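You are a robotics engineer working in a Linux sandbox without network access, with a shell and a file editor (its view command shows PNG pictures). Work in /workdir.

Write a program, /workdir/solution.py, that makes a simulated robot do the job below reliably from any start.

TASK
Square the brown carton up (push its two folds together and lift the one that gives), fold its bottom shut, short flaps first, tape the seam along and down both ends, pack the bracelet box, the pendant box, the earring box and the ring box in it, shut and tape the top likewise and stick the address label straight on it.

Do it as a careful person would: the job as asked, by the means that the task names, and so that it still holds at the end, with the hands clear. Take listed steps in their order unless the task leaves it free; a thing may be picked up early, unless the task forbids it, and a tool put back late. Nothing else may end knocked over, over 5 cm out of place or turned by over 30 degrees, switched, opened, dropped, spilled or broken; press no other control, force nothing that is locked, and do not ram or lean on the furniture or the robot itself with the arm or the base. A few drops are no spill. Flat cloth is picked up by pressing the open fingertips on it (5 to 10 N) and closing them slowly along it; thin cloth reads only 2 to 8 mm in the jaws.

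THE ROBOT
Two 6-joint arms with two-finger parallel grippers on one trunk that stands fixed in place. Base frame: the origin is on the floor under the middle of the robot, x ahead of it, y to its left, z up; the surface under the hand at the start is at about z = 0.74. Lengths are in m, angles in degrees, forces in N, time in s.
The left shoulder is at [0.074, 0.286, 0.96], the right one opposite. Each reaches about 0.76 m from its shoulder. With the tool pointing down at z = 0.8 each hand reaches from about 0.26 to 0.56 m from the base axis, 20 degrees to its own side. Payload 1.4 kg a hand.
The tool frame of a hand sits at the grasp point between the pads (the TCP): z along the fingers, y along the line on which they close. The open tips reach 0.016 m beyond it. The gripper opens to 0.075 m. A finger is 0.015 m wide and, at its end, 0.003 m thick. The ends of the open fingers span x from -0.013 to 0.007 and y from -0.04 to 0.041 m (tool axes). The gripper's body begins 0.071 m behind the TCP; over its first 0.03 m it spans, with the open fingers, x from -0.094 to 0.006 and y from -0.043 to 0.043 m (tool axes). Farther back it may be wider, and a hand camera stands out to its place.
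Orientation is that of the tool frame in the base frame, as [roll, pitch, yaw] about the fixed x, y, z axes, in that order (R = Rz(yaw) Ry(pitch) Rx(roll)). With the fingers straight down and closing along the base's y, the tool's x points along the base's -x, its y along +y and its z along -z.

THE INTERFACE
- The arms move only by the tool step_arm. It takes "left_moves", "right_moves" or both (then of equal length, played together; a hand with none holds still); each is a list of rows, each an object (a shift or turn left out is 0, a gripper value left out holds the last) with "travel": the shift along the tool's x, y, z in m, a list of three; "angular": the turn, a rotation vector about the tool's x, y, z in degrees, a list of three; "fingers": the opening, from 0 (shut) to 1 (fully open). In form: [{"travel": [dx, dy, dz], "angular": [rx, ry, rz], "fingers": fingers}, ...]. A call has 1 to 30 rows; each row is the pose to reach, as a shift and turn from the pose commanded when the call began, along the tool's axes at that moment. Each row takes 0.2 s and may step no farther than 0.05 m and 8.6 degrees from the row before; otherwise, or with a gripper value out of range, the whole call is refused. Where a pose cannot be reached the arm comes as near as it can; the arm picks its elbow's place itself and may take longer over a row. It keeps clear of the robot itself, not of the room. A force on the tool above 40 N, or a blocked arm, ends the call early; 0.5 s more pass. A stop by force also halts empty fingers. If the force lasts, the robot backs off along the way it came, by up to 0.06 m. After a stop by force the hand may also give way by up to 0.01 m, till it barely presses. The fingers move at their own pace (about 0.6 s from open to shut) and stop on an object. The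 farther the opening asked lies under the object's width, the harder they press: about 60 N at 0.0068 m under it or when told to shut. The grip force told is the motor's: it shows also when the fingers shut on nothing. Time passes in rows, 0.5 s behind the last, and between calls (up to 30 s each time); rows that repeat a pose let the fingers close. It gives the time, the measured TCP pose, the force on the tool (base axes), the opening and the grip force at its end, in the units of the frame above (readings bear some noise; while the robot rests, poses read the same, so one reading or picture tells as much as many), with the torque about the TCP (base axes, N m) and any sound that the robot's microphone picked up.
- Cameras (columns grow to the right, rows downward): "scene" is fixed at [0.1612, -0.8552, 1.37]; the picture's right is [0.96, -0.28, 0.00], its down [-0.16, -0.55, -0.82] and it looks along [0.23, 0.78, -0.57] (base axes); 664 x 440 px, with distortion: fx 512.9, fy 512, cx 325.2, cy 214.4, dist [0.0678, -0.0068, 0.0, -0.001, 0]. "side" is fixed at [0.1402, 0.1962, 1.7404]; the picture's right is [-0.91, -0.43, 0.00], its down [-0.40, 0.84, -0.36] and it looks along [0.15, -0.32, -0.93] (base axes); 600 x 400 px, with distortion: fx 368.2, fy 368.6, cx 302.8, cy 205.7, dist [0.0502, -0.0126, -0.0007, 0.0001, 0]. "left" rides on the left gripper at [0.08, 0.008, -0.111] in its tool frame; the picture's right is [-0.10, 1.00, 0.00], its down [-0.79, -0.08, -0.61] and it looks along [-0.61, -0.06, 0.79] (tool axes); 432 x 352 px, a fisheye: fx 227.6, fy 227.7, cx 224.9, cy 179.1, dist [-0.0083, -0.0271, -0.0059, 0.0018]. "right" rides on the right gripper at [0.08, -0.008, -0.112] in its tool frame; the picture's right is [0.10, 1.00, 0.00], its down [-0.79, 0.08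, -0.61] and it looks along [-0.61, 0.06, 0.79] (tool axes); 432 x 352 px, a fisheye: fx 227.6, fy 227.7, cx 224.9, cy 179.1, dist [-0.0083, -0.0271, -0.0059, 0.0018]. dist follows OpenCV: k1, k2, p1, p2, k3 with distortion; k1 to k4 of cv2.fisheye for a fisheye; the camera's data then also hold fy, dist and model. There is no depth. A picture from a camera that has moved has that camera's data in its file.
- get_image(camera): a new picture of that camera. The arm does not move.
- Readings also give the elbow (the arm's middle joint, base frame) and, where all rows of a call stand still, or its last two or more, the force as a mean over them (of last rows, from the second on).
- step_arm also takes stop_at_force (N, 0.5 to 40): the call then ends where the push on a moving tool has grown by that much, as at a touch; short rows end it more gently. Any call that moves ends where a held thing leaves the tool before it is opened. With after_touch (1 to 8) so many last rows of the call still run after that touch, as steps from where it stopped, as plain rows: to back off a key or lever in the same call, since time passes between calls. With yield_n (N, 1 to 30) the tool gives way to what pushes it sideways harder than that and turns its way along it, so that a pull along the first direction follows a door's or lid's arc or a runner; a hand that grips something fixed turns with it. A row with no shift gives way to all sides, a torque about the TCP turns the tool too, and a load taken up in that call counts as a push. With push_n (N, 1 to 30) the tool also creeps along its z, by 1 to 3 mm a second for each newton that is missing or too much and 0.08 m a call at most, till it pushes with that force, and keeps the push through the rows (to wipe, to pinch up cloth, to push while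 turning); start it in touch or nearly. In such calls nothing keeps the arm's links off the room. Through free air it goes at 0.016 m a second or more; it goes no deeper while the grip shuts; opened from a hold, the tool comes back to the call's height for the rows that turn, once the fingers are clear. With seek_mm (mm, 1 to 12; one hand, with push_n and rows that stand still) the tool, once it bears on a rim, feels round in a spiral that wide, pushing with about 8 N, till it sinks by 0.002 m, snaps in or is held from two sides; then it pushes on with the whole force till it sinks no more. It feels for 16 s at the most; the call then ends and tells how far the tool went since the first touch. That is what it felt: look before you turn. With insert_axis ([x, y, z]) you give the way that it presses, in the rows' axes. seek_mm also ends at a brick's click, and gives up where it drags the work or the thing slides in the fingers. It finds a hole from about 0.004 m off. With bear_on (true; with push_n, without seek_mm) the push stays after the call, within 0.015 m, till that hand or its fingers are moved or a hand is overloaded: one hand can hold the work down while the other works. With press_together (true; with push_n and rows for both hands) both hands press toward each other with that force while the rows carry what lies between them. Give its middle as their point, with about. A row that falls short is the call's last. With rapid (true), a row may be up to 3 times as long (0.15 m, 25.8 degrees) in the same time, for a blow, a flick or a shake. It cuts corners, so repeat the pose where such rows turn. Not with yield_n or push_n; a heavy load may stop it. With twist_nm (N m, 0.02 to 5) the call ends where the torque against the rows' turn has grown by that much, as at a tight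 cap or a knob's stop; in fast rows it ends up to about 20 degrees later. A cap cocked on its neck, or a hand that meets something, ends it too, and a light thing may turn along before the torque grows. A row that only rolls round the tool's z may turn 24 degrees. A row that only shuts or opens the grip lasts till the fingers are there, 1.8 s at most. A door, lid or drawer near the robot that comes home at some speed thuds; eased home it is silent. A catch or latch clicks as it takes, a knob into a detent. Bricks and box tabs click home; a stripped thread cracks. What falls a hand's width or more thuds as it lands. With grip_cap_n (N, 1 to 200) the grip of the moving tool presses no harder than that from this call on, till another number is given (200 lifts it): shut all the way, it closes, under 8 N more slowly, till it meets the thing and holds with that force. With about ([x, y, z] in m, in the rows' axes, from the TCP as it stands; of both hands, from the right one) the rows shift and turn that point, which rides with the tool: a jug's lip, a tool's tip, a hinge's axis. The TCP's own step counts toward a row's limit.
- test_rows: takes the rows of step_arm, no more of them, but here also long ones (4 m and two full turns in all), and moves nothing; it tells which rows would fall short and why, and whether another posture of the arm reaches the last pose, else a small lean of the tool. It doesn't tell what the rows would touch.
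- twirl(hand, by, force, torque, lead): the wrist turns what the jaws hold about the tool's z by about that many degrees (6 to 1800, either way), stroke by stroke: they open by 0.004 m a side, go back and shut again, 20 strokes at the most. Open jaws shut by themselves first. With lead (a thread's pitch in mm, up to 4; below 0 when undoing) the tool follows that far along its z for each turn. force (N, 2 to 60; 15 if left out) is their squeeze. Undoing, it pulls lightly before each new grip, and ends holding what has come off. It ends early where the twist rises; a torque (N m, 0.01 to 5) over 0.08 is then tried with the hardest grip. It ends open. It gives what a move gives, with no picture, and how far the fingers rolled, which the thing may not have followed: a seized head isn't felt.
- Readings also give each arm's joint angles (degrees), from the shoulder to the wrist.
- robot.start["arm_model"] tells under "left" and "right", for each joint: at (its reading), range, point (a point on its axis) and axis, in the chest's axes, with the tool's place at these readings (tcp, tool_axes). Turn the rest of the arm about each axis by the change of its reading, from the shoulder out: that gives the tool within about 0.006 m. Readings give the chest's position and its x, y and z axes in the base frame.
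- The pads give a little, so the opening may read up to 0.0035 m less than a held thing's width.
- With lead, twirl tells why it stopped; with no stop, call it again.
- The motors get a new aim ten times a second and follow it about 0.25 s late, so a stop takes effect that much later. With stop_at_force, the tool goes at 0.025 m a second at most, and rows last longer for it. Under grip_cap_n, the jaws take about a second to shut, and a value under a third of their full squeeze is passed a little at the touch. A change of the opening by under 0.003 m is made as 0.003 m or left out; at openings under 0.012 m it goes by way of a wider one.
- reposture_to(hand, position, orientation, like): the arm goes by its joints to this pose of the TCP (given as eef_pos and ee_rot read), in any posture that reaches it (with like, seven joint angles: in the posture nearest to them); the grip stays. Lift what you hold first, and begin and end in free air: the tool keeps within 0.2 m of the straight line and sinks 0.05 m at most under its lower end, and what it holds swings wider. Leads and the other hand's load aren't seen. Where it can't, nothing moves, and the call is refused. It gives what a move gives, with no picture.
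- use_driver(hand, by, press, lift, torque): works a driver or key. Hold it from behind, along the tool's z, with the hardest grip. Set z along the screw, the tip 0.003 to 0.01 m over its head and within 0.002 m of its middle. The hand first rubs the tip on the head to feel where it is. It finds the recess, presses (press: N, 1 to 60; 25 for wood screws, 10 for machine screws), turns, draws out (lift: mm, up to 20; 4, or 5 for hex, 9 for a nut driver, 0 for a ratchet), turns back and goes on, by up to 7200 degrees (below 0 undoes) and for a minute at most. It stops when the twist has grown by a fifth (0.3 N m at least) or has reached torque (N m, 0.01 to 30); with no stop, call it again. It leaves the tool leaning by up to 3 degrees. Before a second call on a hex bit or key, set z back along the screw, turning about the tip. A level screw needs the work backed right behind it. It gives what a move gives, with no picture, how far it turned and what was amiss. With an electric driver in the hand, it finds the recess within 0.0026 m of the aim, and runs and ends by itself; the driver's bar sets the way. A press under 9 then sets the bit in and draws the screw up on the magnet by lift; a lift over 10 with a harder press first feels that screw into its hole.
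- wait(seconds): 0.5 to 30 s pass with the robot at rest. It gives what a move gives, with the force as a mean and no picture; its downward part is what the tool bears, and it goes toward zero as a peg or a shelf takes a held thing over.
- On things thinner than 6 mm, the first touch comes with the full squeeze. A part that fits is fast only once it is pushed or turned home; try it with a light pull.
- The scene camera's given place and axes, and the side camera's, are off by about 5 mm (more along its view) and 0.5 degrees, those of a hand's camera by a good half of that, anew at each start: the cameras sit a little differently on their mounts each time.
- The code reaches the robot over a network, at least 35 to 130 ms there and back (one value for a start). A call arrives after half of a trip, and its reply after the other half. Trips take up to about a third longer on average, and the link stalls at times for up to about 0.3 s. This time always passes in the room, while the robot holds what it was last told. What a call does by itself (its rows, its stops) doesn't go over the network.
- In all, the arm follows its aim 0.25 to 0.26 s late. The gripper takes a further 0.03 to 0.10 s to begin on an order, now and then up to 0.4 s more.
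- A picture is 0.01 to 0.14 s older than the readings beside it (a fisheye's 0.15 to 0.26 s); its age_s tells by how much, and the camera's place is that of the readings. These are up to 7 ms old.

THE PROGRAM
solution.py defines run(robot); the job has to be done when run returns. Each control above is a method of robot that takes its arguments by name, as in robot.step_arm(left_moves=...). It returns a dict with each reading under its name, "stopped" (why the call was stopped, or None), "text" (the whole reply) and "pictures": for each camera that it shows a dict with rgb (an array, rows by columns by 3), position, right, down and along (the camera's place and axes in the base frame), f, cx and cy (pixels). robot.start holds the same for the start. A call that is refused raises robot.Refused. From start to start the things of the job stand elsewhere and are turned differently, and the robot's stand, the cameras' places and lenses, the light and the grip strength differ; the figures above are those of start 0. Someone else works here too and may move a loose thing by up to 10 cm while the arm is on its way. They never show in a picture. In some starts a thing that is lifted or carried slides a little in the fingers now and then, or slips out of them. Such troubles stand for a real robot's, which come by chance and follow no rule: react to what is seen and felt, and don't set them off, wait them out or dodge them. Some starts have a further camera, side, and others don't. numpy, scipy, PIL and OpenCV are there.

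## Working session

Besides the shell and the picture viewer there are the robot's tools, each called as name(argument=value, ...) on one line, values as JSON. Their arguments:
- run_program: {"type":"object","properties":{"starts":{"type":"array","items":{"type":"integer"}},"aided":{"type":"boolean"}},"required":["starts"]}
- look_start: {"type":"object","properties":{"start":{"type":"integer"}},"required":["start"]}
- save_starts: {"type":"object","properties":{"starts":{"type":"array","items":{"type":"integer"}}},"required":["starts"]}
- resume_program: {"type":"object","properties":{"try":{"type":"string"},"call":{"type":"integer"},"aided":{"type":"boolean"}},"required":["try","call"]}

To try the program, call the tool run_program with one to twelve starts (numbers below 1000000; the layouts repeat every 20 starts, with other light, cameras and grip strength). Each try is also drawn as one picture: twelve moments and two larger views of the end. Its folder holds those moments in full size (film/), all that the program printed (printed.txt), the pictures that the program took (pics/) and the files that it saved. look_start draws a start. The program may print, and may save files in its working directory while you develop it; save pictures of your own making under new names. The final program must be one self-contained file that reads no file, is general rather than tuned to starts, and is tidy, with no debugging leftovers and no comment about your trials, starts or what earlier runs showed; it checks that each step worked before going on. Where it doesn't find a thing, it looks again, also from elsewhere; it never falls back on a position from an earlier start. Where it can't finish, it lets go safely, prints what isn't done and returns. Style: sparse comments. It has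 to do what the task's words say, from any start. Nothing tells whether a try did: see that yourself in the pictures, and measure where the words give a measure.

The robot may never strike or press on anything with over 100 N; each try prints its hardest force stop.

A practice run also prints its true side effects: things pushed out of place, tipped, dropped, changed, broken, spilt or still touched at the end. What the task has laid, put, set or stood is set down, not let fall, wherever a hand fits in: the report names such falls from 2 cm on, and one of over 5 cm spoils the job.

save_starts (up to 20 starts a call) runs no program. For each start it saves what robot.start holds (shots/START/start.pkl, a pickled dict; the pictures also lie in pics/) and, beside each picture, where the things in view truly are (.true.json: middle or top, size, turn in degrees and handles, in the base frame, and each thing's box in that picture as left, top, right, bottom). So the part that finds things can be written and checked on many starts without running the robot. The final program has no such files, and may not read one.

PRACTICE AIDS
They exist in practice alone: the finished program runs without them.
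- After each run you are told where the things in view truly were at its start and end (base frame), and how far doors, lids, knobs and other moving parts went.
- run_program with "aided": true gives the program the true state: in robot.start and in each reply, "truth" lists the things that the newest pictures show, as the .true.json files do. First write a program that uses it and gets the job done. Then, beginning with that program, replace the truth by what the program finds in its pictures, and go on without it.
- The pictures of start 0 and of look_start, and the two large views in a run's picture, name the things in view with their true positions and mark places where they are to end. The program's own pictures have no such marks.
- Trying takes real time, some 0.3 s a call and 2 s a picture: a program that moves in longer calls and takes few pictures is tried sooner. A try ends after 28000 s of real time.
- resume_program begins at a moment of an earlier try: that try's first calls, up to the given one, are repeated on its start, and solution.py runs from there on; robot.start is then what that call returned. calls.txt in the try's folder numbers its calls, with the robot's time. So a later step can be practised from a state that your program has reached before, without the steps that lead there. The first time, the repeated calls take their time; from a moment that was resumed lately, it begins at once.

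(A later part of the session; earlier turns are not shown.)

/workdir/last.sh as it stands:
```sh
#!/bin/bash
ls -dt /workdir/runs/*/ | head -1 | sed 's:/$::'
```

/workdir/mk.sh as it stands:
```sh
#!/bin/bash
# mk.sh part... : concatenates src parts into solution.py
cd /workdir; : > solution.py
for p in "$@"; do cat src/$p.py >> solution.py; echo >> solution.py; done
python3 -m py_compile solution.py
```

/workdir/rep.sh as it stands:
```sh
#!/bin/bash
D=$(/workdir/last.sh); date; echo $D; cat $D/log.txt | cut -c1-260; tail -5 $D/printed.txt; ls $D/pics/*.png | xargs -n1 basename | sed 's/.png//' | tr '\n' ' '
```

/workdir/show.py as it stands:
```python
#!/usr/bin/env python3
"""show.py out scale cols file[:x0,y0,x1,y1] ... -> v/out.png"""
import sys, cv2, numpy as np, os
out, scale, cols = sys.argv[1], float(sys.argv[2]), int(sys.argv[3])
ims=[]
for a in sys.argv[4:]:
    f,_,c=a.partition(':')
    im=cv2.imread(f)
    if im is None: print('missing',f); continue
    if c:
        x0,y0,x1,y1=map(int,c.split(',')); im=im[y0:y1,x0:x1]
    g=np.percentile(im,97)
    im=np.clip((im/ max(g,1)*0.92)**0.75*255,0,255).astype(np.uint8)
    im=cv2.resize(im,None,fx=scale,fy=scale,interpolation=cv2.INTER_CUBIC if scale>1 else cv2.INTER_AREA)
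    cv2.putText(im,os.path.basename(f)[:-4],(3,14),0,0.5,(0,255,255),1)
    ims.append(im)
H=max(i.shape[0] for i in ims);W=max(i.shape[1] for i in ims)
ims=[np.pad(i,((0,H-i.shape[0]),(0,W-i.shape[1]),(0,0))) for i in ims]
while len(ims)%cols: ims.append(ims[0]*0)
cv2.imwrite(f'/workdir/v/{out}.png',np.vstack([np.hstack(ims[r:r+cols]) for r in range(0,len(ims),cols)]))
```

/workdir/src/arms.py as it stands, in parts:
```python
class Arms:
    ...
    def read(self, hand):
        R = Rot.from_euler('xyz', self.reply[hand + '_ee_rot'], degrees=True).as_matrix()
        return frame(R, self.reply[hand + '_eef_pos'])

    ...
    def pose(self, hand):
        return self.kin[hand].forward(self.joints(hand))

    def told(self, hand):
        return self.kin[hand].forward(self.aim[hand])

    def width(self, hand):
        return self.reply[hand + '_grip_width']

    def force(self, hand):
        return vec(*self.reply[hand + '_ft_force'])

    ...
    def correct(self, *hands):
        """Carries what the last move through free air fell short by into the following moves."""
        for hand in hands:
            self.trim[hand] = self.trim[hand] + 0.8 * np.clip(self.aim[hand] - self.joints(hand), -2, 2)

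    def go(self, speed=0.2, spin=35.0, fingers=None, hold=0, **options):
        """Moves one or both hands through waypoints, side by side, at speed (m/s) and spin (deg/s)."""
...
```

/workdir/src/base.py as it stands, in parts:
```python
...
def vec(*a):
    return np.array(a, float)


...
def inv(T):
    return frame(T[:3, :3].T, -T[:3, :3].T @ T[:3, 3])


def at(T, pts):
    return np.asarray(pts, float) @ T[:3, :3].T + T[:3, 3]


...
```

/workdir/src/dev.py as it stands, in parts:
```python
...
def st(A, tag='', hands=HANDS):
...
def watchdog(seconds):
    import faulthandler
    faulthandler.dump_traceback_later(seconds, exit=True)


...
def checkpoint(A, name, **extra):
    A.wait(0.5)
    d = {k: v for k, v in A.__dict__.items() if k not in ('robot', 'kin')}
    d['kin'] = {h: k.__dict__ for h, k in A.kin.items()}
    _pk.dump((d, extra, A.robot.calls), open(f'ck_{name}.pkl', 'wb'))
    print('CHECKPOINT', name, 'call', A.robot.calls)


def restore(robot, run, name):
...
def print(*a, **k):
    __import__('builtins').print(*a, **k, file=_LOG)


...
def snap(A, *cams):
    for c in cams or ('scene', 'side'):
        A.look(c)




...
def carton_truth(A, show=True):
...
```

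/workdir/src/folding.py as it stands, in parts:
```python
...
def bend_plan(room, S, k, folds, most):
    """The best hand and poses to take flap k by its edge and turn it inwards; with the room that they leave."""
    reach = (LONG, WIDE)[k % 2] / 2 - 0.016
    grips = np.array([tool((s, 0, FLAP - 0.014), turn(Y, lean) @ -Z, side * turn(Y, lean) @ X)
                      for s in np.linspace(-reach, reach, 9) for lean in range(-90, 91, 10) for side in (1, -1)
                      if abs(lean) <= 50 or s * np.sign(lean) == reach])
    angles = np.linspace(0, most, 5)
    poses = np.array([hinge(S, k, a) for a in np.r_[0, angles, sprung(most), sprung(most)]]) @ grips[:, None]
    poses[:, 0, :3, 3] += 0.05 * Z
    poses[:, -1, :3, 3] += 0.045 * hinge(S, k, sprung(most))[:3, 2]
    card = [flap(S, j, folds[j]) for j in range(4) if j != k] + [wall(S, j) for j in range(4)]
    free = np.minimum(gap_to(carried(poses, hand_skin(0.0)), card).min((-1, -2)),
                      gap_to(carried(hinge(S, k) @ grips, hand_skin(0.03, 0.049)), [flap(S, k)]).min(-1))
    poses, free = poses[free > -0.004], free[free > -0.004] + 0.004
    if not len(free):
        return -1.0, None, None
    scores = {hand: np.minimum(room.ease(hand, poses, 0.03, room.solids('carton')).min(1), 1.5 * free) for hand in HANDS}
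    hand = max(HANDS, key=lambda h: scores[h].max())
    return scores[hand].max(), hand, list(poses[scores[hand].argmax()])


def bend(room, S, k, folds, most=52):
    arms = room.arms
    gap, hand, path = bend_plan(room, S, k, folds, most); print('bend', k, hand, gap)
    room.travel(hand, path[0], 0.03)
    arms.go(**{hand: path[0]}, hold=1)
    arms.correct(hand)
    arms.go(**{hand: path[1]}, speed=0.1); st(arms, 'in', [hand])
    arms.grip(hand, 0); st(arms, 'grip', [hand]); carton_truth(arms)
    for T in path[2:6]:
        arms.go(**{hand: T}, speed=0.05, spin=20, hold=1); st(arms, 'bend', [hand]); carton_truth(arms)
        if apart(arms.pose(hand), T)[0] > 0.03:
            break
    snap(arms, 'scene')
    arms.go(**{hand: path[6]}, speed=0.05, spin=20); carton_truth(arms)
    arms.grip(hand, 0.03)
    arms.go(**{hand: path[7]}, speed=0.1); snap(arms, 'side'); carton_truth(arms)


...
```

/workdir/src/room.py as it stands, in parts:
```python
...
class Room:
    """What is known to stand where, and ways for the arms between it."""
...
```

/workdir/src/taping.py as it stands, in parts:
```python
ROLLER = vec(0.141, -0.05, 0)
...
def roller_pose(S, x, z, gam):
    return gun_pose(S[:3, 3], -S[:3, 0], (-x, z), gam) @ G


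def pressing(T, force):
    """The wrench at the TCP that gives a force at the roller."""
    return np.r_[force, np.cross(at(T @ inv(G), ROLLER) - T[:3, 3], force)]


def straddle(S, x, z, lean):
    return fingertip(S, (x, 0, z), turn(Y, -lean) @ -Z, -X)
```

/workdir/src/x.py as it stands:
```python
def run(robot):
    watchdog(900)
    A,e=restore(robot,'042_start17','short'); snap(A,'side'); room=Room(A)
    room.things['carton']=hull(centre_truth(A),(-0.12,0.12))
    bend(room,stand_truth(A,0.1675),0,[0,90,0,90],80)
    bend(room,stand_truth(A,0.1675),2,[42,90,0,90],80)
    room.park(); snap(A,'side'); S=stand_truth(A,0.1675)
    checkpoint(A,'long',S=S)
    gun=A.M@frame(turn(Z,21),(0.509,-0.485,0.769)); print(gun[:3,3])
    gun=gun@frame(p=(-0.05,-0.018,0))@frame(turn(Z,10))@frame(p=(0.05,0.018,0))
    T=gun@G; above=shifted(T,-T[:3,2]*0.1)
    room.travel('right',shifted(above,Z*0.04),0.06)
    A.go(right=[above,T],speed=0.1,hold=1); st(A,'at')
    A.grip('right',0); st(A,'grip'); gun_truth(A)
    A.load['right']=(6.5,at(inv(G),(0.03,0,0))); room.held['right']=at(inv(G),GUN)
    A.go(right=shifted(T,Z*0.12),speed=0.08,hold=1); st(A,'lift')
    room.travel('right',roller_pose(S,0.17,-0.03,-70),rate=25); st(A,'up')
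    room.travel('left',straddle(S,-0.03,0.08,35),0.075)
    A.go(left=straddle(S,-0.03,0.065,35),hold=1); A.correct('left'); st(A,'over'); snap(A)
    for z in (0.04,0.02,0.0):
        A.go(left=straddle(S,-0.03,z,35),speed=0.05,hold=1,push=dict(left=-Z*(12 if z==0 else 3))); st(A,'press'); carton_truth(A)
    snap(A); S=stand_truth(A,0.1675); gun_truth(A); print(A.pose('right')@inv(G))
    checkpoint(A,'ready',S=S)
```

View /workdir/v/a.png

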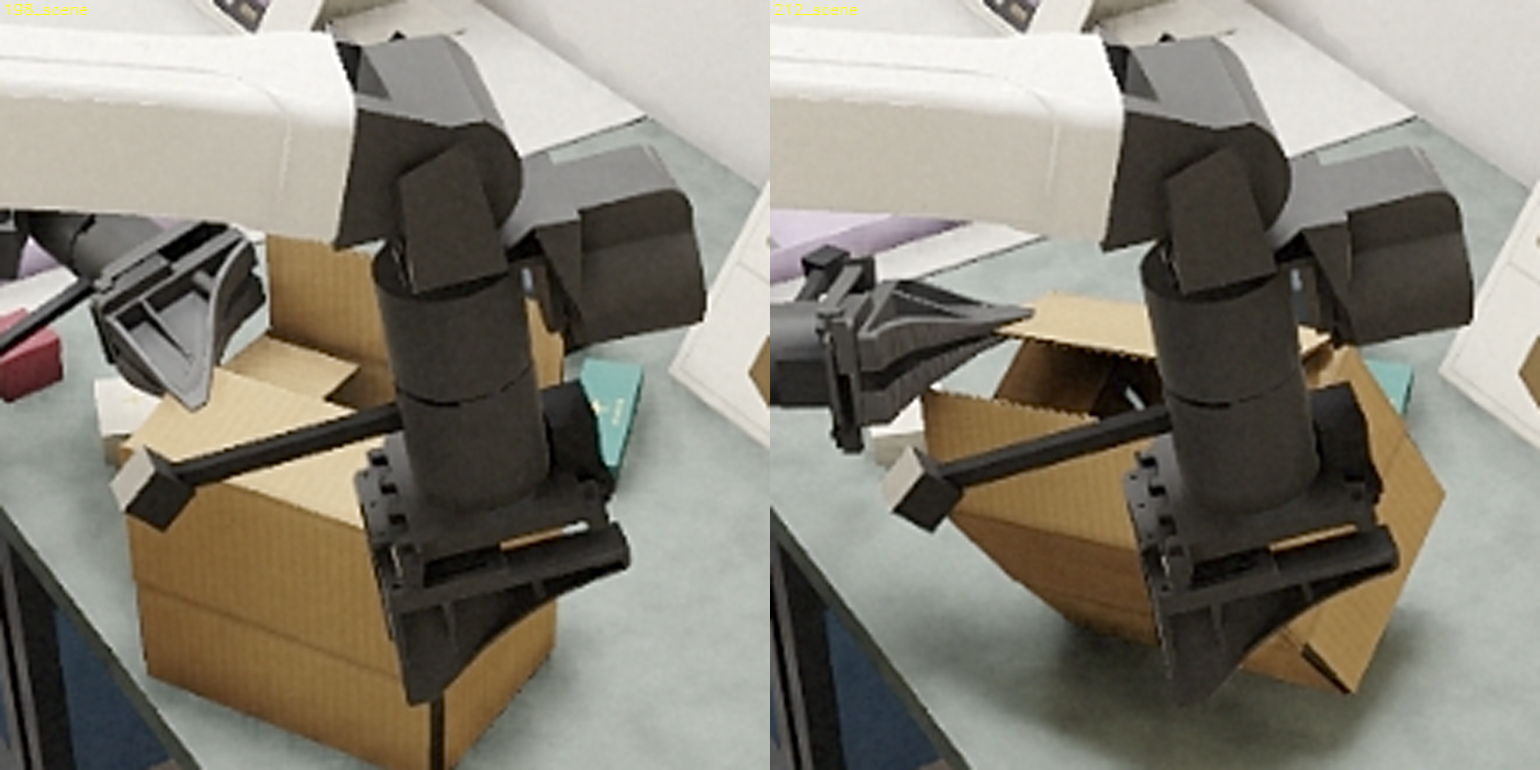

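```bash
cd /workdir; python3 - <<'EOF'
s=open('src/folding.py').read()
s=s.replace("if abs(lean) <= 50 or s * np.sign(lean) == reach])","if (abs(lean) <= 50 if k % 2 else abs(lean) >= 80 and s * np.sign(lean) == reach)])")
s=s.replace("arms.go(**{hand: T}, speed=0.05, spin=20, hold=1); st(arms, 'bend'","arms.go(**{hand: T}, speed=0.05, spin=20, hold=1, push={hand: -6 * Z}); st(arms, 'bend'")
s=s.replace("arms.go(**{hand: path[6]}, speed=0.05, spin=20); carton","arms.go(**{hand: path[6]}, speed=0.05, spin=20, push={hand: 0 * Z}); carton")
s=s.replace("    snap(arms, 'scene')\n","")
open('src/folding.py','w').write(s)
s=open('src/x.py').read()
s=s.replace("""    for z in (0.04,0.02,0.0):
        A.go(left=straddle(S,-0.03,z,35),speed=0.05,hold=1,push=dict(left=-Z*(12 if z==0 else 3)))""","""    for z,w,f in ((0.04,0.075,0),(0.025,0.05,5),(0.002,0.03,10),(0.002,0.03,15),(0.002,0.03,20)):
        A.go(left=straddle(S,-0.03,z,35),speed=0.05,hold=1,fingers=w,push=dict(left=-Z*f))""")
s=s.replace("A.correct('left'); st(A,'over'); snap(A)","A.correct('left'); st(A,'over'); snap(A,'side')").replace("straddle(S,-0.03,0.08,35)","straddle(S,-0.03,0.095,35)").replace("straddle(S,-0.03,0.065,35)","straddle(S,-0.03,0.08,35)")
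open('src/x.py','w').write(s)
EOF
./mk.sh base arms vision survey room carton turning folding taping dev x
```

```text
(no output)
```

resume_program(try="042_start17", call=148, aided=true)

```text
start 17: the program ran to its end; ended at 335 s after 45 calls; force stops 0; side effects: parcel back bottom is still touched; parcel front bottom is still touched; parcel gun is still touched; picture: runs/046_start17/film.png
truly, at the start (base frame, m): brown carton middle [0.468, -0.131, 0.742], turned -91.0 degrees; bracelet box middle [0.666, -0.05, 0.753], turned 44.0 degrees; brown carton inside top [0.426, -0.131, 0.813], turned -91.0 degrees; pendant box middle [0.543, 0.116, 0.755], turned 130.0 degrees; earring box middle [0.398, 0.126, 0.754], turned -22.0 degrees; ring box middle [0.356, 0.236, 0.759], turned -83.0 degrees; address label middle [0.639, 0.101, 0.815], turned -88.0 degrees; brown carton front bottom flap middle [0.384, -0.13, 0.742], turned to 0.0 degrees (shut 90.0, open 0.0); brown carton left bottom flap middle [0.389, -0.1, 0.748], turned to 0.0 degrees (shut 90.0, open 0.0); brown carton back bottom flap middle [0.382, -0.27, 0.751], turned to 0.0 degrees (shut 90.0, open 0.0); care box middle [0.475, 0.455, 0.755], turned -90.0 degrees; brown carton left wall middle [0.469, -0.101, 0.748], turned to 2.0 degrees (shut 90.0, open 0.0); brown carton right bottom flap middle [0.386, -0.3, 0.744], turned to -0.0 degrees (shut 90.0, open 0.0); brown carton back wall middle [0.466, -0.271, 0.751], turned to 178.0 degrees (shut 90.0, open 0.0); brown carton right wall middle [0.466, -0.302, 0.744], turned to 2.0 degrees (shut 90.0, open 0.0); brown carton left top flap middle [0.549, -0.103, 0.748], turned to 0.0 degrees (shut 90.0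, open 0.0)
truly, at the end (base frame, m): brown carton middle [0.336, -0.182, 0.859], turned -63.0 degrees; bracelet box middle [0.666, -0.05, 0.753], turned 44.0 degrees; brown carton inside top [0.4, -0.148, 0.901], turned -63.0 degrees; pendant box middle [0.543, 0.116, 0.755], turned 130.0 degrees; earring box middle [0.398, 0.126, 0.754], turned -22.0 degrees; ring box middle [0.356, 0.236, 0.759], turned -83.0 degrees; address label middle [0.639, 0.101, 0.815], turned -88.0 degrees; brown carton left bottom flap middle [0.369, -0.092, 0.903], turned to 90.0 degrees (shut 90.0, open 0.0); brown carton back bottom flap middle [0.434, -0.136, 0.907], turned to 90.3 degrees (shut 90.0, open 0.0); brown carton front bottom flap middle [0.368, -0.165, 0.907], turned to 90.4 degrees (shut 90.0, open 0.0); red tape gun middle [0.518, -0.382, 0.988], turned 112.0 degrees; brown carton left wall middle [0.354, -0.06, 0.859], turned to 87.9 degrees (shut 90.0, open 0.0); brown carton back wall middle [0.466, -0.12, 0.859], turned to 92.1 degrees (shut 90.0, open 0.0); brown carton right bottom flap middle [0.432, -0.209, 0.903], turned to 90.1 degrees (shut 90.0, open 0.0); brown carton right wall middle [0.448, -0.241, 0.859], turned to 87.9 degrees (shut 90.0, open 0.0); brown carton left top flap middle [0.354, -0.06, 0.779], turned to -0.0 degrees (shut 90.0, open 0.0)
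truly, parts that move: brown carton front bottom flap turns from 90 (shut) to 0 (open) degrees: 0 at the start, -0.4 to 90.4 on the way, 90.4 at the end; brown carton left bottom flap turns from 90 (shut) to 0 (open) degrees: 0 at the start, 0 to 90 on the way, 90 at the end; brown carton back bottom flap turns from 90 (shut) to 0 (open) degrees: 0 at the start, -0.6 to 90.3 on the way, 90.3 at the end; brown carton left wall turns from 90 (shut) to 0 (open) degrees: 2 at the start, 2 to 89.9 on the way, 87.9 at the end; brown carton right bottom flap turns from 90 (shut) to 0 (open) degrees: -0 at the start, -0 to 90.1 on the way, 90.1 at the end; brown carton back wall turns from 90 (shut) to 0 (open) degrees: 178 at the start, 90.1 to 178 on the way, 92.1 at the end; brown carton right wall turns from 90 (shut) to 0 (open) degrees: 2 at the start, 2 to 89.9 on the way, 87.9 at the end; brown carton left top flap turns from 90 (shut) to 0 (open) degrees: 0 at the start, 0 to 0 on the way, -0 at the end
```

```bash
cd /workdir; ./rep.sh | grep -v route | cut -c1-130
```

```text
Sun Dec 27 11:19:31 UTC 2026
/workdir/runs/046_start17
    carton c[ 0.409 -0.143  0.859] rpy[-90.   -0.1 -59.5] skew 87 bot[-0.4, 89.5, -0.6, 86.8] top[-0.4, -0.0, nan, nan] n8 err0.6
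    carton c[ 0.409 -0.143  0.859] rpy[-90.   -0.1 -59.5] skew 87 bot[-0.4, 89.5, -0.6, 86.8] top[-0.4, -0.0, nan, nan] n8 err0.6
bend 0 left 0.003685903567314003
[262.1] in stop=None | l p[ 0.305 -0.106  0.952] lag[ -1   4 -13] 2.5d F[ 0 -1  3] w29.4
[262.9] grip stop=None | l p[ 0.307 -0.108  0.957] lag[ 1  2 -8] 1.2d F[ 0  1 -6] w2.6
    carton c[ 0.408 -0.144  0.859] rpy[-90.2  -0.1 -59.8] skew 87 bot[-0.4, 89.5, -0.6, 86.8] top[-0.4, nan, nan, -0.0] n10 err0.6
[264.7] bend stop=None | l p[ 0.326 -0.101  0.953] lag[ 3  0 -9] 2.2d F[-5  3  6] w2.6
    carton c[ 0.415 -0.146  0.86 ] rpy[-90.   -0.7 -60.6] skew 90 bot[17.6, 89.5, -0.6, 86.8] top[-0.4, nan, nan, -0.0] n10 err0.7
[266.5] bend stop=None | l p[ 0.339 -0.092  0.944] lag[ 1  0 -8] 2.0d F[-6  4  7] w2.6
    carton c[ 0.415 -0.144  0.86 ] rpy[-90.1  -0.4 -60.7] skew 89 bot[38.1, 89.5, -0.6, 87.0] top[-0.4, nan, nan, -0.0] n10 err0.6
[268.3] bend stop=None | l p[ 0.348 -0.086  0.931] lag[-1 -1 -5] 2.4d F[-6  1  7] w2.6
    carton c[ 0.414 -0.143  0.86 ] rpy[-89.9  -0.8 -61.4] skew 89 bot[58.0, 89.5, -0.6, 87.9] top[-0.4, nan, nan, -0.0] n10 err0.5
[270.1] bend stop=None | l p[ 0.353 -0.082  0.916] lag[-2 -1 -2] 2.4d F[-4  0  8] w2.6
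    carton c[ 0.414 -0.142  0.86 ] rpy[-90.1  -0.9 -61. ] skew 88 bot[77.8, 89.5, -0.6, 89.2] top[-0.4, nan, 3.1, -0.0] n10 err0.5
    carton c[ 0.416 -0.14   0.859] rpy[-89.9  -0.  -60.3] skew 88 bot[42.8, 89.5, -0.6, 88.3] top[-0.4, nan, nan, -0.0] n10 err0.7
    carton c[ 0.416 -0.14   0.859] rpy[-89.9  -0.  -60.3] skew 88 bot[38.3, 89.5, -0.6, 88.1] top[-0.4, nan, nan, -0.0] n10 err0.6
    carton c[ 0.416 -0.14   0.859] rpy[-89.9  -0.  -60.3] skew 88 bot[38.3, 89.5, -0.6, 88.1] top[-0.4, nan, nan, -0.0] n10 err0.6
bend 2 left 0.003685903567314003
[279.4] in stop=None | l p[ 0.437 -0.032  0.954] lag[ -1   2 -11] 2.3d F[ 0 -2  4] w29.4
[280.2] grip stop=None | l p[ 0.438 -0.033  0.958] lag[ 0  2 -7] 1.1d F[ 6 -4  0] w2.6
    carton c[ 0.412 -0.141  0.859] rpy[-89.9  -0.1 -61.2] skew 88 bot[38.2, 89.5, -0.3, 88.0] top[nan, nan, 1.2, -0.0] n10 err0.6
[282.2] bend stop=None | l p[ 0.422 -0.041  0.955] lag[ 1  3 -7] 1.6d F[ 5 -2  3] w2.6
    carton c[ 0.412 -0.141  0.859] rpy[-90.1  -0.3 -61.2] skew 88 bot[38.1, 89.5, 18.9, 88.0] top[nan, nan, 1.2, -0.0] n10 err0.6
[284.2] bend stop=None | l p[ 0.407 -0.051  0.945] lag[ 1  2 -7] 0.6d F[1 1 8] w2.6
    carton c[ 0.412 -0.142  0.86 ] rpy[-90.2  -0.3 -61.9] skew 88 bot[38.1, 89.5, 40.2, 88.0] top[nan, nan, 1.3, -0.0] n10 err0.6
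[286.2] bend stop=None | l p[ 0.397 -0.056  0.932] lag[ 2  3 -4] 0.4d F[2 1 7] w2.6
    carton c[ 0.412 -0.142  0.86 ] rpy[-90.1  -0.5 -62. ] skew 88 bot[38.0, 89.5, 60.8, 88.0] top[-0.3, nan, 1.3, -0.0] n10 err0.7
[288.2] bend stop=None | l p[ 0.392 -0.059  0.914] lag[ 3  3 -4] 0.5d F[0 4 8] w2.6
    carton c[ 0.412 -0.141  0.86 ] rpy[-90.   -0.5 -61.8] skew 88 bot[38.0, 89.5, 80.5, 88.7] top[-0.3, nan, 1.3, -0.0] n10 err0.6
    carton c[ 0.412 -0.143  0.859] rpy[-90.   -0.  -61.8] skew 88 bot[38.0, 89.5, 44.3, 88.0] top[nan, nan, 1.2, -0.0] n10 err0.7
    carton c[ 0.412 -0.143  0.859] rpy[-89.9  -0.1 -61.8] skew 88 bot[38.0, 89.5, 39.9, 88.0] top[nan, nan, 1.2, -0.0] n10 err0.5
    carton c[ 0.412 -0.143  0.859] rpy[-89.9  -0.1 -61.9] skew 88 bot[38.0, 89.5, 39.9, 88.0] top[0.1, -0.0, nan, nan] n8 err0.6
CHECKPOINT long call 176
[ 0.5249 -0.4792  0.769 ]
[307.9] at stop=None | l p[0.31  0.389 1.003] lag[ 4 -1  6] 1.5d F[ 2 -1 -3] w29.7 | r p[ 0.483 -0.516  0.767] lag[-2 -1  0] 0.3d 
[309.2] grip stop=None | l p[0.31  0.389 1.003] lag[ 4 -1  6] 1.5d F[ 1 -1 -2] w29.7 | r p[ 0.486 -0.519  0.767] lag[ 1 -5  0] 1.2
    gun {'centre': [0.506, -0.481, 0.769], 'size': [0.307, 0.125, 0.058], 'yaw': 30.0, 'tilt': 0, 'foot_top_z': [0.74, 0.799], 'ha
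[311.8] lift stop=None | l p[0.31  0.389 1.003] lag[ 4 -1  6] 1.5d F[ 2 -1 -2] w29.7 | r p[ 0.485 -0.513  0.887] lag[0 2 0] 0.7d F
[321.0] up stop=None | l p[0.31  0.389 1.004] lag[5 0 7] 1.5d F[ 2  0 -2] w29.7 | r p[ 0.536 -0.377  1.044] lag[-4  2 -2] 1.6d F[1
[327.1] over stop=None | l p[ 0.395 -0.112  0.981] lag[  0  -1 -20] 2.9d F[  8 -10   4] w74.9 | r p[ 0.536 -0.377  1.044] lag[-4  
[328.8] press stop=None | l p[ 0.397 -0.112  0.962] lag[ 2 -1  2] 0.6d F[ 7 -9  5] w74.9 | r p[ 0.536 -0.377  1.043] lag[-4  1 -3]
    carton c[ 0.412 -0.143  0.859] rpy[-89.9  -0.  -61.9] skew 88 bot[44.9, 89.5, 47.2, 88.2] top[0.2, nan, nan, -0.0] n10 err0.7
[330.0] press stop=None | l p[ 0.403 -0.115  0.951] lag[ 8 -4  5] 2.3d F[ 3 -6  6] w50.8 | r p[ 0.536 -0.377  1.043] lag[-4  1 -3]
    carton c[ 0.412 -0.143  0.859] rpy[-90.1  -0.1 -61.7] skew 88 bot[66.2, 89.5, 61.0, 88.9] top[nan, nan, 1.3, -0.0] n10 err0.5
[331.4] press stop=None | l p[ 0.402 -0.116  0.927] lag[ 7 -6  5] 2.4d F[-1  2 12] w29.4 | r p[ 0.536 -0.377  1.043] lag[-4  1 -3]
    carton c[ 0.41  -0.144  0.859] rpy[-90.1  -0.  -61.7] skew 88 bot[90.3, 90.1, 90.1, 90.0] top[nan, nan, 0.5, -0.0] n10 err0.5
[332.4] press stop=None | l p[ 0.403 -0.117  0.927] lag[ 8 -6  5] 2.6d F[-1  1 18] w29.4 | r p[ 0.536 -0.377  1.043] lag[-4  1 -3]
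    carton c[ 0.41  -0.144  0.859] rpy[-90.1  -0.  -61.7] skew 88 bot[90.3, 90.1, 90.3, 90.0] top[nan, nan, 0.5, -0.0] n10 err0.5
[333.4] press stop=None | l p[ 0.4   -0.116  0.923] lag[ 6 -5  0] 2.0d F[ 0  1 21] w29.4 | r p[ 0.536 -0.377  1.044] lag[-4  1 -2]
    carton c[ 0.41  -0.144  0.859] rpy[-90.1  -0.  -61.7] skew 88 bot[90.4, 90.1, 90.3, 90.0] top[nan, nan, 0.5, -0.0] n10 err0.5
    carton c[ 0.41  -0.144  0.859] rpy[-90.1  -0.  -61.7] skew 88 bot[90.4, 90.1, 90.3, 90.0] top[nan, nan, 0.5, -0.0] n10 err0.5
    gun {'centre': [0.518, -0.382, 0.988], 'size': [0.307, 0.125, 0.058], 'yaw': 112.0, 'tilt': 91, 'foot_top_z': [0.821, 1.154], 
[[-0.175   0.443  -0.8792  0.5332]
 [ 0.309  -0.8232 -0.4763 -0.3776]
 [-0.9348 -0.355   0.0072  0.9906]
 [ 0.      0.      0.      1.    ]]
CHECKPOINT ready call 193
188_side 201_side 214_side 217_side 228_side 234_scene 235_side 
```

```bash
cd /workdir
cat > src/x.py <<'EOF'
def run(robot):
    watchdog(900)
    A,e=restore(robot,'046_start17','ready'); S=e['S']; room=Room(A)
    def step(tag,x,z,gam,F=(0,0),speed=0.04,hold=2):
        T=roller_pose(S,x,z,gam)
        A.go(right=T,speed=speed,spin=20,hold=hold,push=dict(right=pressing(T,S[:3,:3]@vec(F[0],0,F[1]))))
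        r=at(inv(S)@A.pose('right')@inv(G),ROLLER); print(tag,'roller',np.round(r*1000,1),'F',np.round(S[:3,:3].T@A.force('right')),A.reply['stopped'],A.width('right')); carton_truth(A)
        odd=[t for t in A.reply['truth'] if 'tape' in t['name'] and 'gun' not in t['name']]
        if odd: print(odd)
    A.go(left=A.told('left'),push=dict(left=-15*Z))
    step('near',0.135,-0.045,-65); A.correct('right')
    step('touch',0.116,-0.045,-65,(-4,0),hold=5)
    step('up',0.116,-0.02,-65,(-4,0),0.02)
    step('up',0.116,0.0,-65,(-4,0),0.02); snap(A,'scene')
    step('edge',0.112,0.01,-75,(-3,-3),0.02)
    step('top',0.095,0.014,-85,(0,-10),0.02); snap(A,'scene')
    step('top',0.07,0.014,-90,(0,-14),0.02); snap(A,'scene')
    checkpoint(A,'top',S=S)
    A.go(left=[straddle(S,-0.04,0.04,35),straddle(S,-0.16,0.1,45)],push=dict(left=0*Z)); carton_truth(A)
    step('top',0.0,0.014,-110,(0,-14),0.03); snap(A,'scene','side')
EOF
./mk.sh base arms vision survey room carton turning folding taping dev x
```

```text
(no output)
```

resume_program(try="046_start17", call=193, aided=true)

```text
start 17: the program ran to its end; ended at 363 s after 16 calls; force stops 0; side effects: parcel gun is still touched; picture: runs/047_start17/film.png
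truly, at the start (base frame, m): brown carton middle [0.468, -0.131, 0.742], turned -91.0 degrees; bracelet box middle [0.666, -0.05, 0.753], turned 44.0 degrees; brown carton inside top [0.426, -0.131, 0.813], turned -91.0 degrees; pendant box middle [0.543, 0.116, 0.755], turned 130.0 degrees; earring box middle [0.398, 0.126, 0.754], turned -22.0 degrees; ring box middle [0.356, 0.236, 0.759], turned -83.0 degrees; address label middle [0.639, 0.101, 0.815], turned -88.0 degrees; brown carton front bottom flap middle [0.384, -0.13, 0.742], turned to 0.0 degrees (shut 90.0, open 0.0); brown carton left bottom flap middle [0.389, -0.1, 0.748], turned to 0.0 degrees (shut 90.0, open 0.0); brown carton back bottom flap middle [0.382, -0.27, 0.751], turned to 0.0 degrees (shut 90.0, open 0.0); care box middle [0.475, 0.455, 0.755], turned -90.0 degrees; brown carton left wall middle [0.469, -0.101, 0.748], turned to 2.0 degrees (shut 90.0, open 0.0); brown carton right bottom flap middle [0.386, -0.3, 0.744], turned to -0.0 degrees (shut 90.0, open 0.0); brown carton back wall middle [0.466, -0.271, 0.751], turned to 178.0 degrees (shut 90.0, open 0.0); brown carton right wall middle [0.466, -0.302, 0.744], turned to 2.0 degrees (shut 90.0, open 0.0); brown carton left top flap middle [0.549, -0.103, 0.748], turned to 0.0 degrees (shut 90.0, open 0.0)
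truly, at the end (base frame, m): brown carton middle [0.338, -0.18, 0.859], turned -62.0 degrees; bracelet box middle [0.666, -0.05, 0.753], turned 44.0 degrees; brown carton inside top [0.402, -0.146, 0.901], turned -62.0 degrees; pendant box middle [0.543, 0.116, 0.755], turned 130.0 degrees; earring box middle [0.398, 0.126, 0.754], turned -22.0 degrees; ring box middle [0.356, 0.236, 0.759], turned -83.0 degrees; address label middle [0.639, 0.101, 0.815], turned -88.0 degrees; red tape gun middle [0.403, -0.153, 1.071], turned -62.0 degrees; brown carton left bottom flap middle [0.371, -0.09, 0.903], turned to 90.0 degrees (shut 90.0, open 0.0); brown carton left wall middle [0.355, -0.058, 0.859], turned to 88.2 degrees (shut 90.0, open 0.0); brown carton front bottom flap middle [0.37, -0.163, 0.907], turned to 90.3 degrees (shut 90.0, open 0.0); brown carton back bottom flap middle [0.436, -0.133, 0.907], turned to 90.1 degrees (shut 90.0, open 0.0); brown carton right bottom flap middle [0.434, -0.206, 0.903], turned to 90.0 degrees (shut 90.0, open 0.0); brown carton back wall middle [0.467, -0.117, 0.859], turned to 91.8 degrees (shut 90.0, open 0.0); brown carton left top flap middle [0.355, -0.058, 0.779], turned to -0.0 degrees (shut 90.0, open 0.0); brown carton right wall middle [0.45, -0.238, 0.859], turned to 88.2 degrees (shut 90.0, open 0.0)
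truly, parts that move: brown carton front bottom flap turns from 90 (shut) to 0 (open) degrees: 0 at the start, -0.4 to 90.4 on the way, 90.3 at the end; brown carton left bottom flap turns from 90 (shut) to 0 (open) degrees: 0 at the start, 0 to 90.2 on the way, 90 at the end; brown carton back bottom flap turns from 90 (shut) to 0 (open) degrees: 0 at the start, -0.6 to 90.4 on the way, 90.1 at the end; brown carton left wall turns from 90 (shut) to 0 (open) degrees: 2 at the start, 2 to 89.9 on the way, 88.2 at the end; brown carton right bottom flap turns from 90 (shut) to 0 (open) degrees: -0 at the start, -0 to 90.3 on the way, 90 at the end; brown carton back wall turns from 90 (shut) to 0 (open) degrees: 178 at the start, 90.1 to 178 on the way, 91.8 at the end; brown carton right wall turns from 90 (shut) to 0 (open) degrees: 2 at the start, 2 to 89.9 on the way, 88.2 at the end; brown carton left top flap turns from 90 (shut) to 0 (open) degrees: 0 at the start, 0 to 0 on the way, -0 at the end
```

```bash
cd /workdir; ./rep.sh | grep -v route | cut -c1-200; D=$(./last.sh); ./show.py a 3 2 $(for f in $D/pics/*scene.png; do echo $f:230,100,480,320; done)
```

```text
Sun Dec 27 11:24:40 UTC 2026
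/workdir/runs/047_start17
near roller [133.4  -3.7 -43.5] F [ 9.  5. -3.] None 0.0218
    carton c[ 0.412 -0.143  0.859] rpy[-90.    0.  -61.8] skew 88 bot[90.4, 90.2, 90.3, 90.2] top[nan, nan, nan, -0.0] n9 err0.6
touch roller [115.4   2.6 -43.2] F [10.  3. -3.] None 0.0218
    carton c[ 0.412 -0.143  0.859] rpy[-90.    0.  -61.8] skew 88 bot[90.4, 90.2, 90.3, 90.2] top[nan, nan, nan, -0.0] n9 err0.6
up roller [114.7   1.8 -20.3] F [  3.  -1. -10.] None 0.0218
    carton c[ 0.412 -0.143  0.859] rpy[-90.    0.  -61.8] skew 88 bot[90.4, 90.2, 90.3, 90.2] top[nan, nan, nan, -0.0] n9 err0.6
up roller [115.2   2.5  -1.5] F [  3.   0. -10.] None 0.0218
    carton c[ 0.412 -0.143  0.859] rpy[-90.    0.  -61.8] skew 88 bot[90.4, 90.2, 90.3, 90.2] top[nan, nan, nan, -0.0] n9 err0.6
   TEXT 200 heard: rip
edge roller [81. -6. 14.] F [ 5.  4. -0.] None 0.0218
    carton c[ 0.412 -0.143  0.859] rpy[-90.    0.  -61.8] skew 88 bot[90.4, 90.2, 90.3, 90.2] top[nan, nan, nan, -0.0] n9 err0.6
top roller [85.3 -3.6 11.6] F [4. 3. 4.] None 0.0218
    carton c[ 0.412 -0.143  0.859] rpy[-89.9   0.  -61.8] skew 88 bot[90.4, 90.2, 90.4, 90.2] top[nan, nan, nan, -0.0] n9 err0.6
top roller [82.1 -0.2 10.6] F [3. 2. 8.] None 0.0218
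    carton c[ 0.412 -0.143  0.859] rpy[-89.9   0.  -61.8] skew 88 bot[90.4, 90.2, 90.3, 90.2] top[nan, nan, nan, -0.0] n9 err0.5
CHECKPOINT top call 205
    carton c[ 0.411 -0.143  0.859] rpy[-90.    0.1 -61.4] skew 88 bot[90.3, 90.0, 90.3, 90.0] top[nan, nan, nan, -0.0] n9 err0.6
   TEXT 207 heard: rip, rip, rip
top roller [10.2  7.6 11.9] F [ 3. -3.  5.] None 0.0218
    carton c[ 0.412 -0.142  0.859] rpy[-90.1  -0.  -61.3] skew 88 bot[90.3, 90.0, 90.1, 90.0] top[nan, nan, nan, -0.0] n9 err0.5
244_scene 247_scene 249_scene 253_scene 254_side 
```

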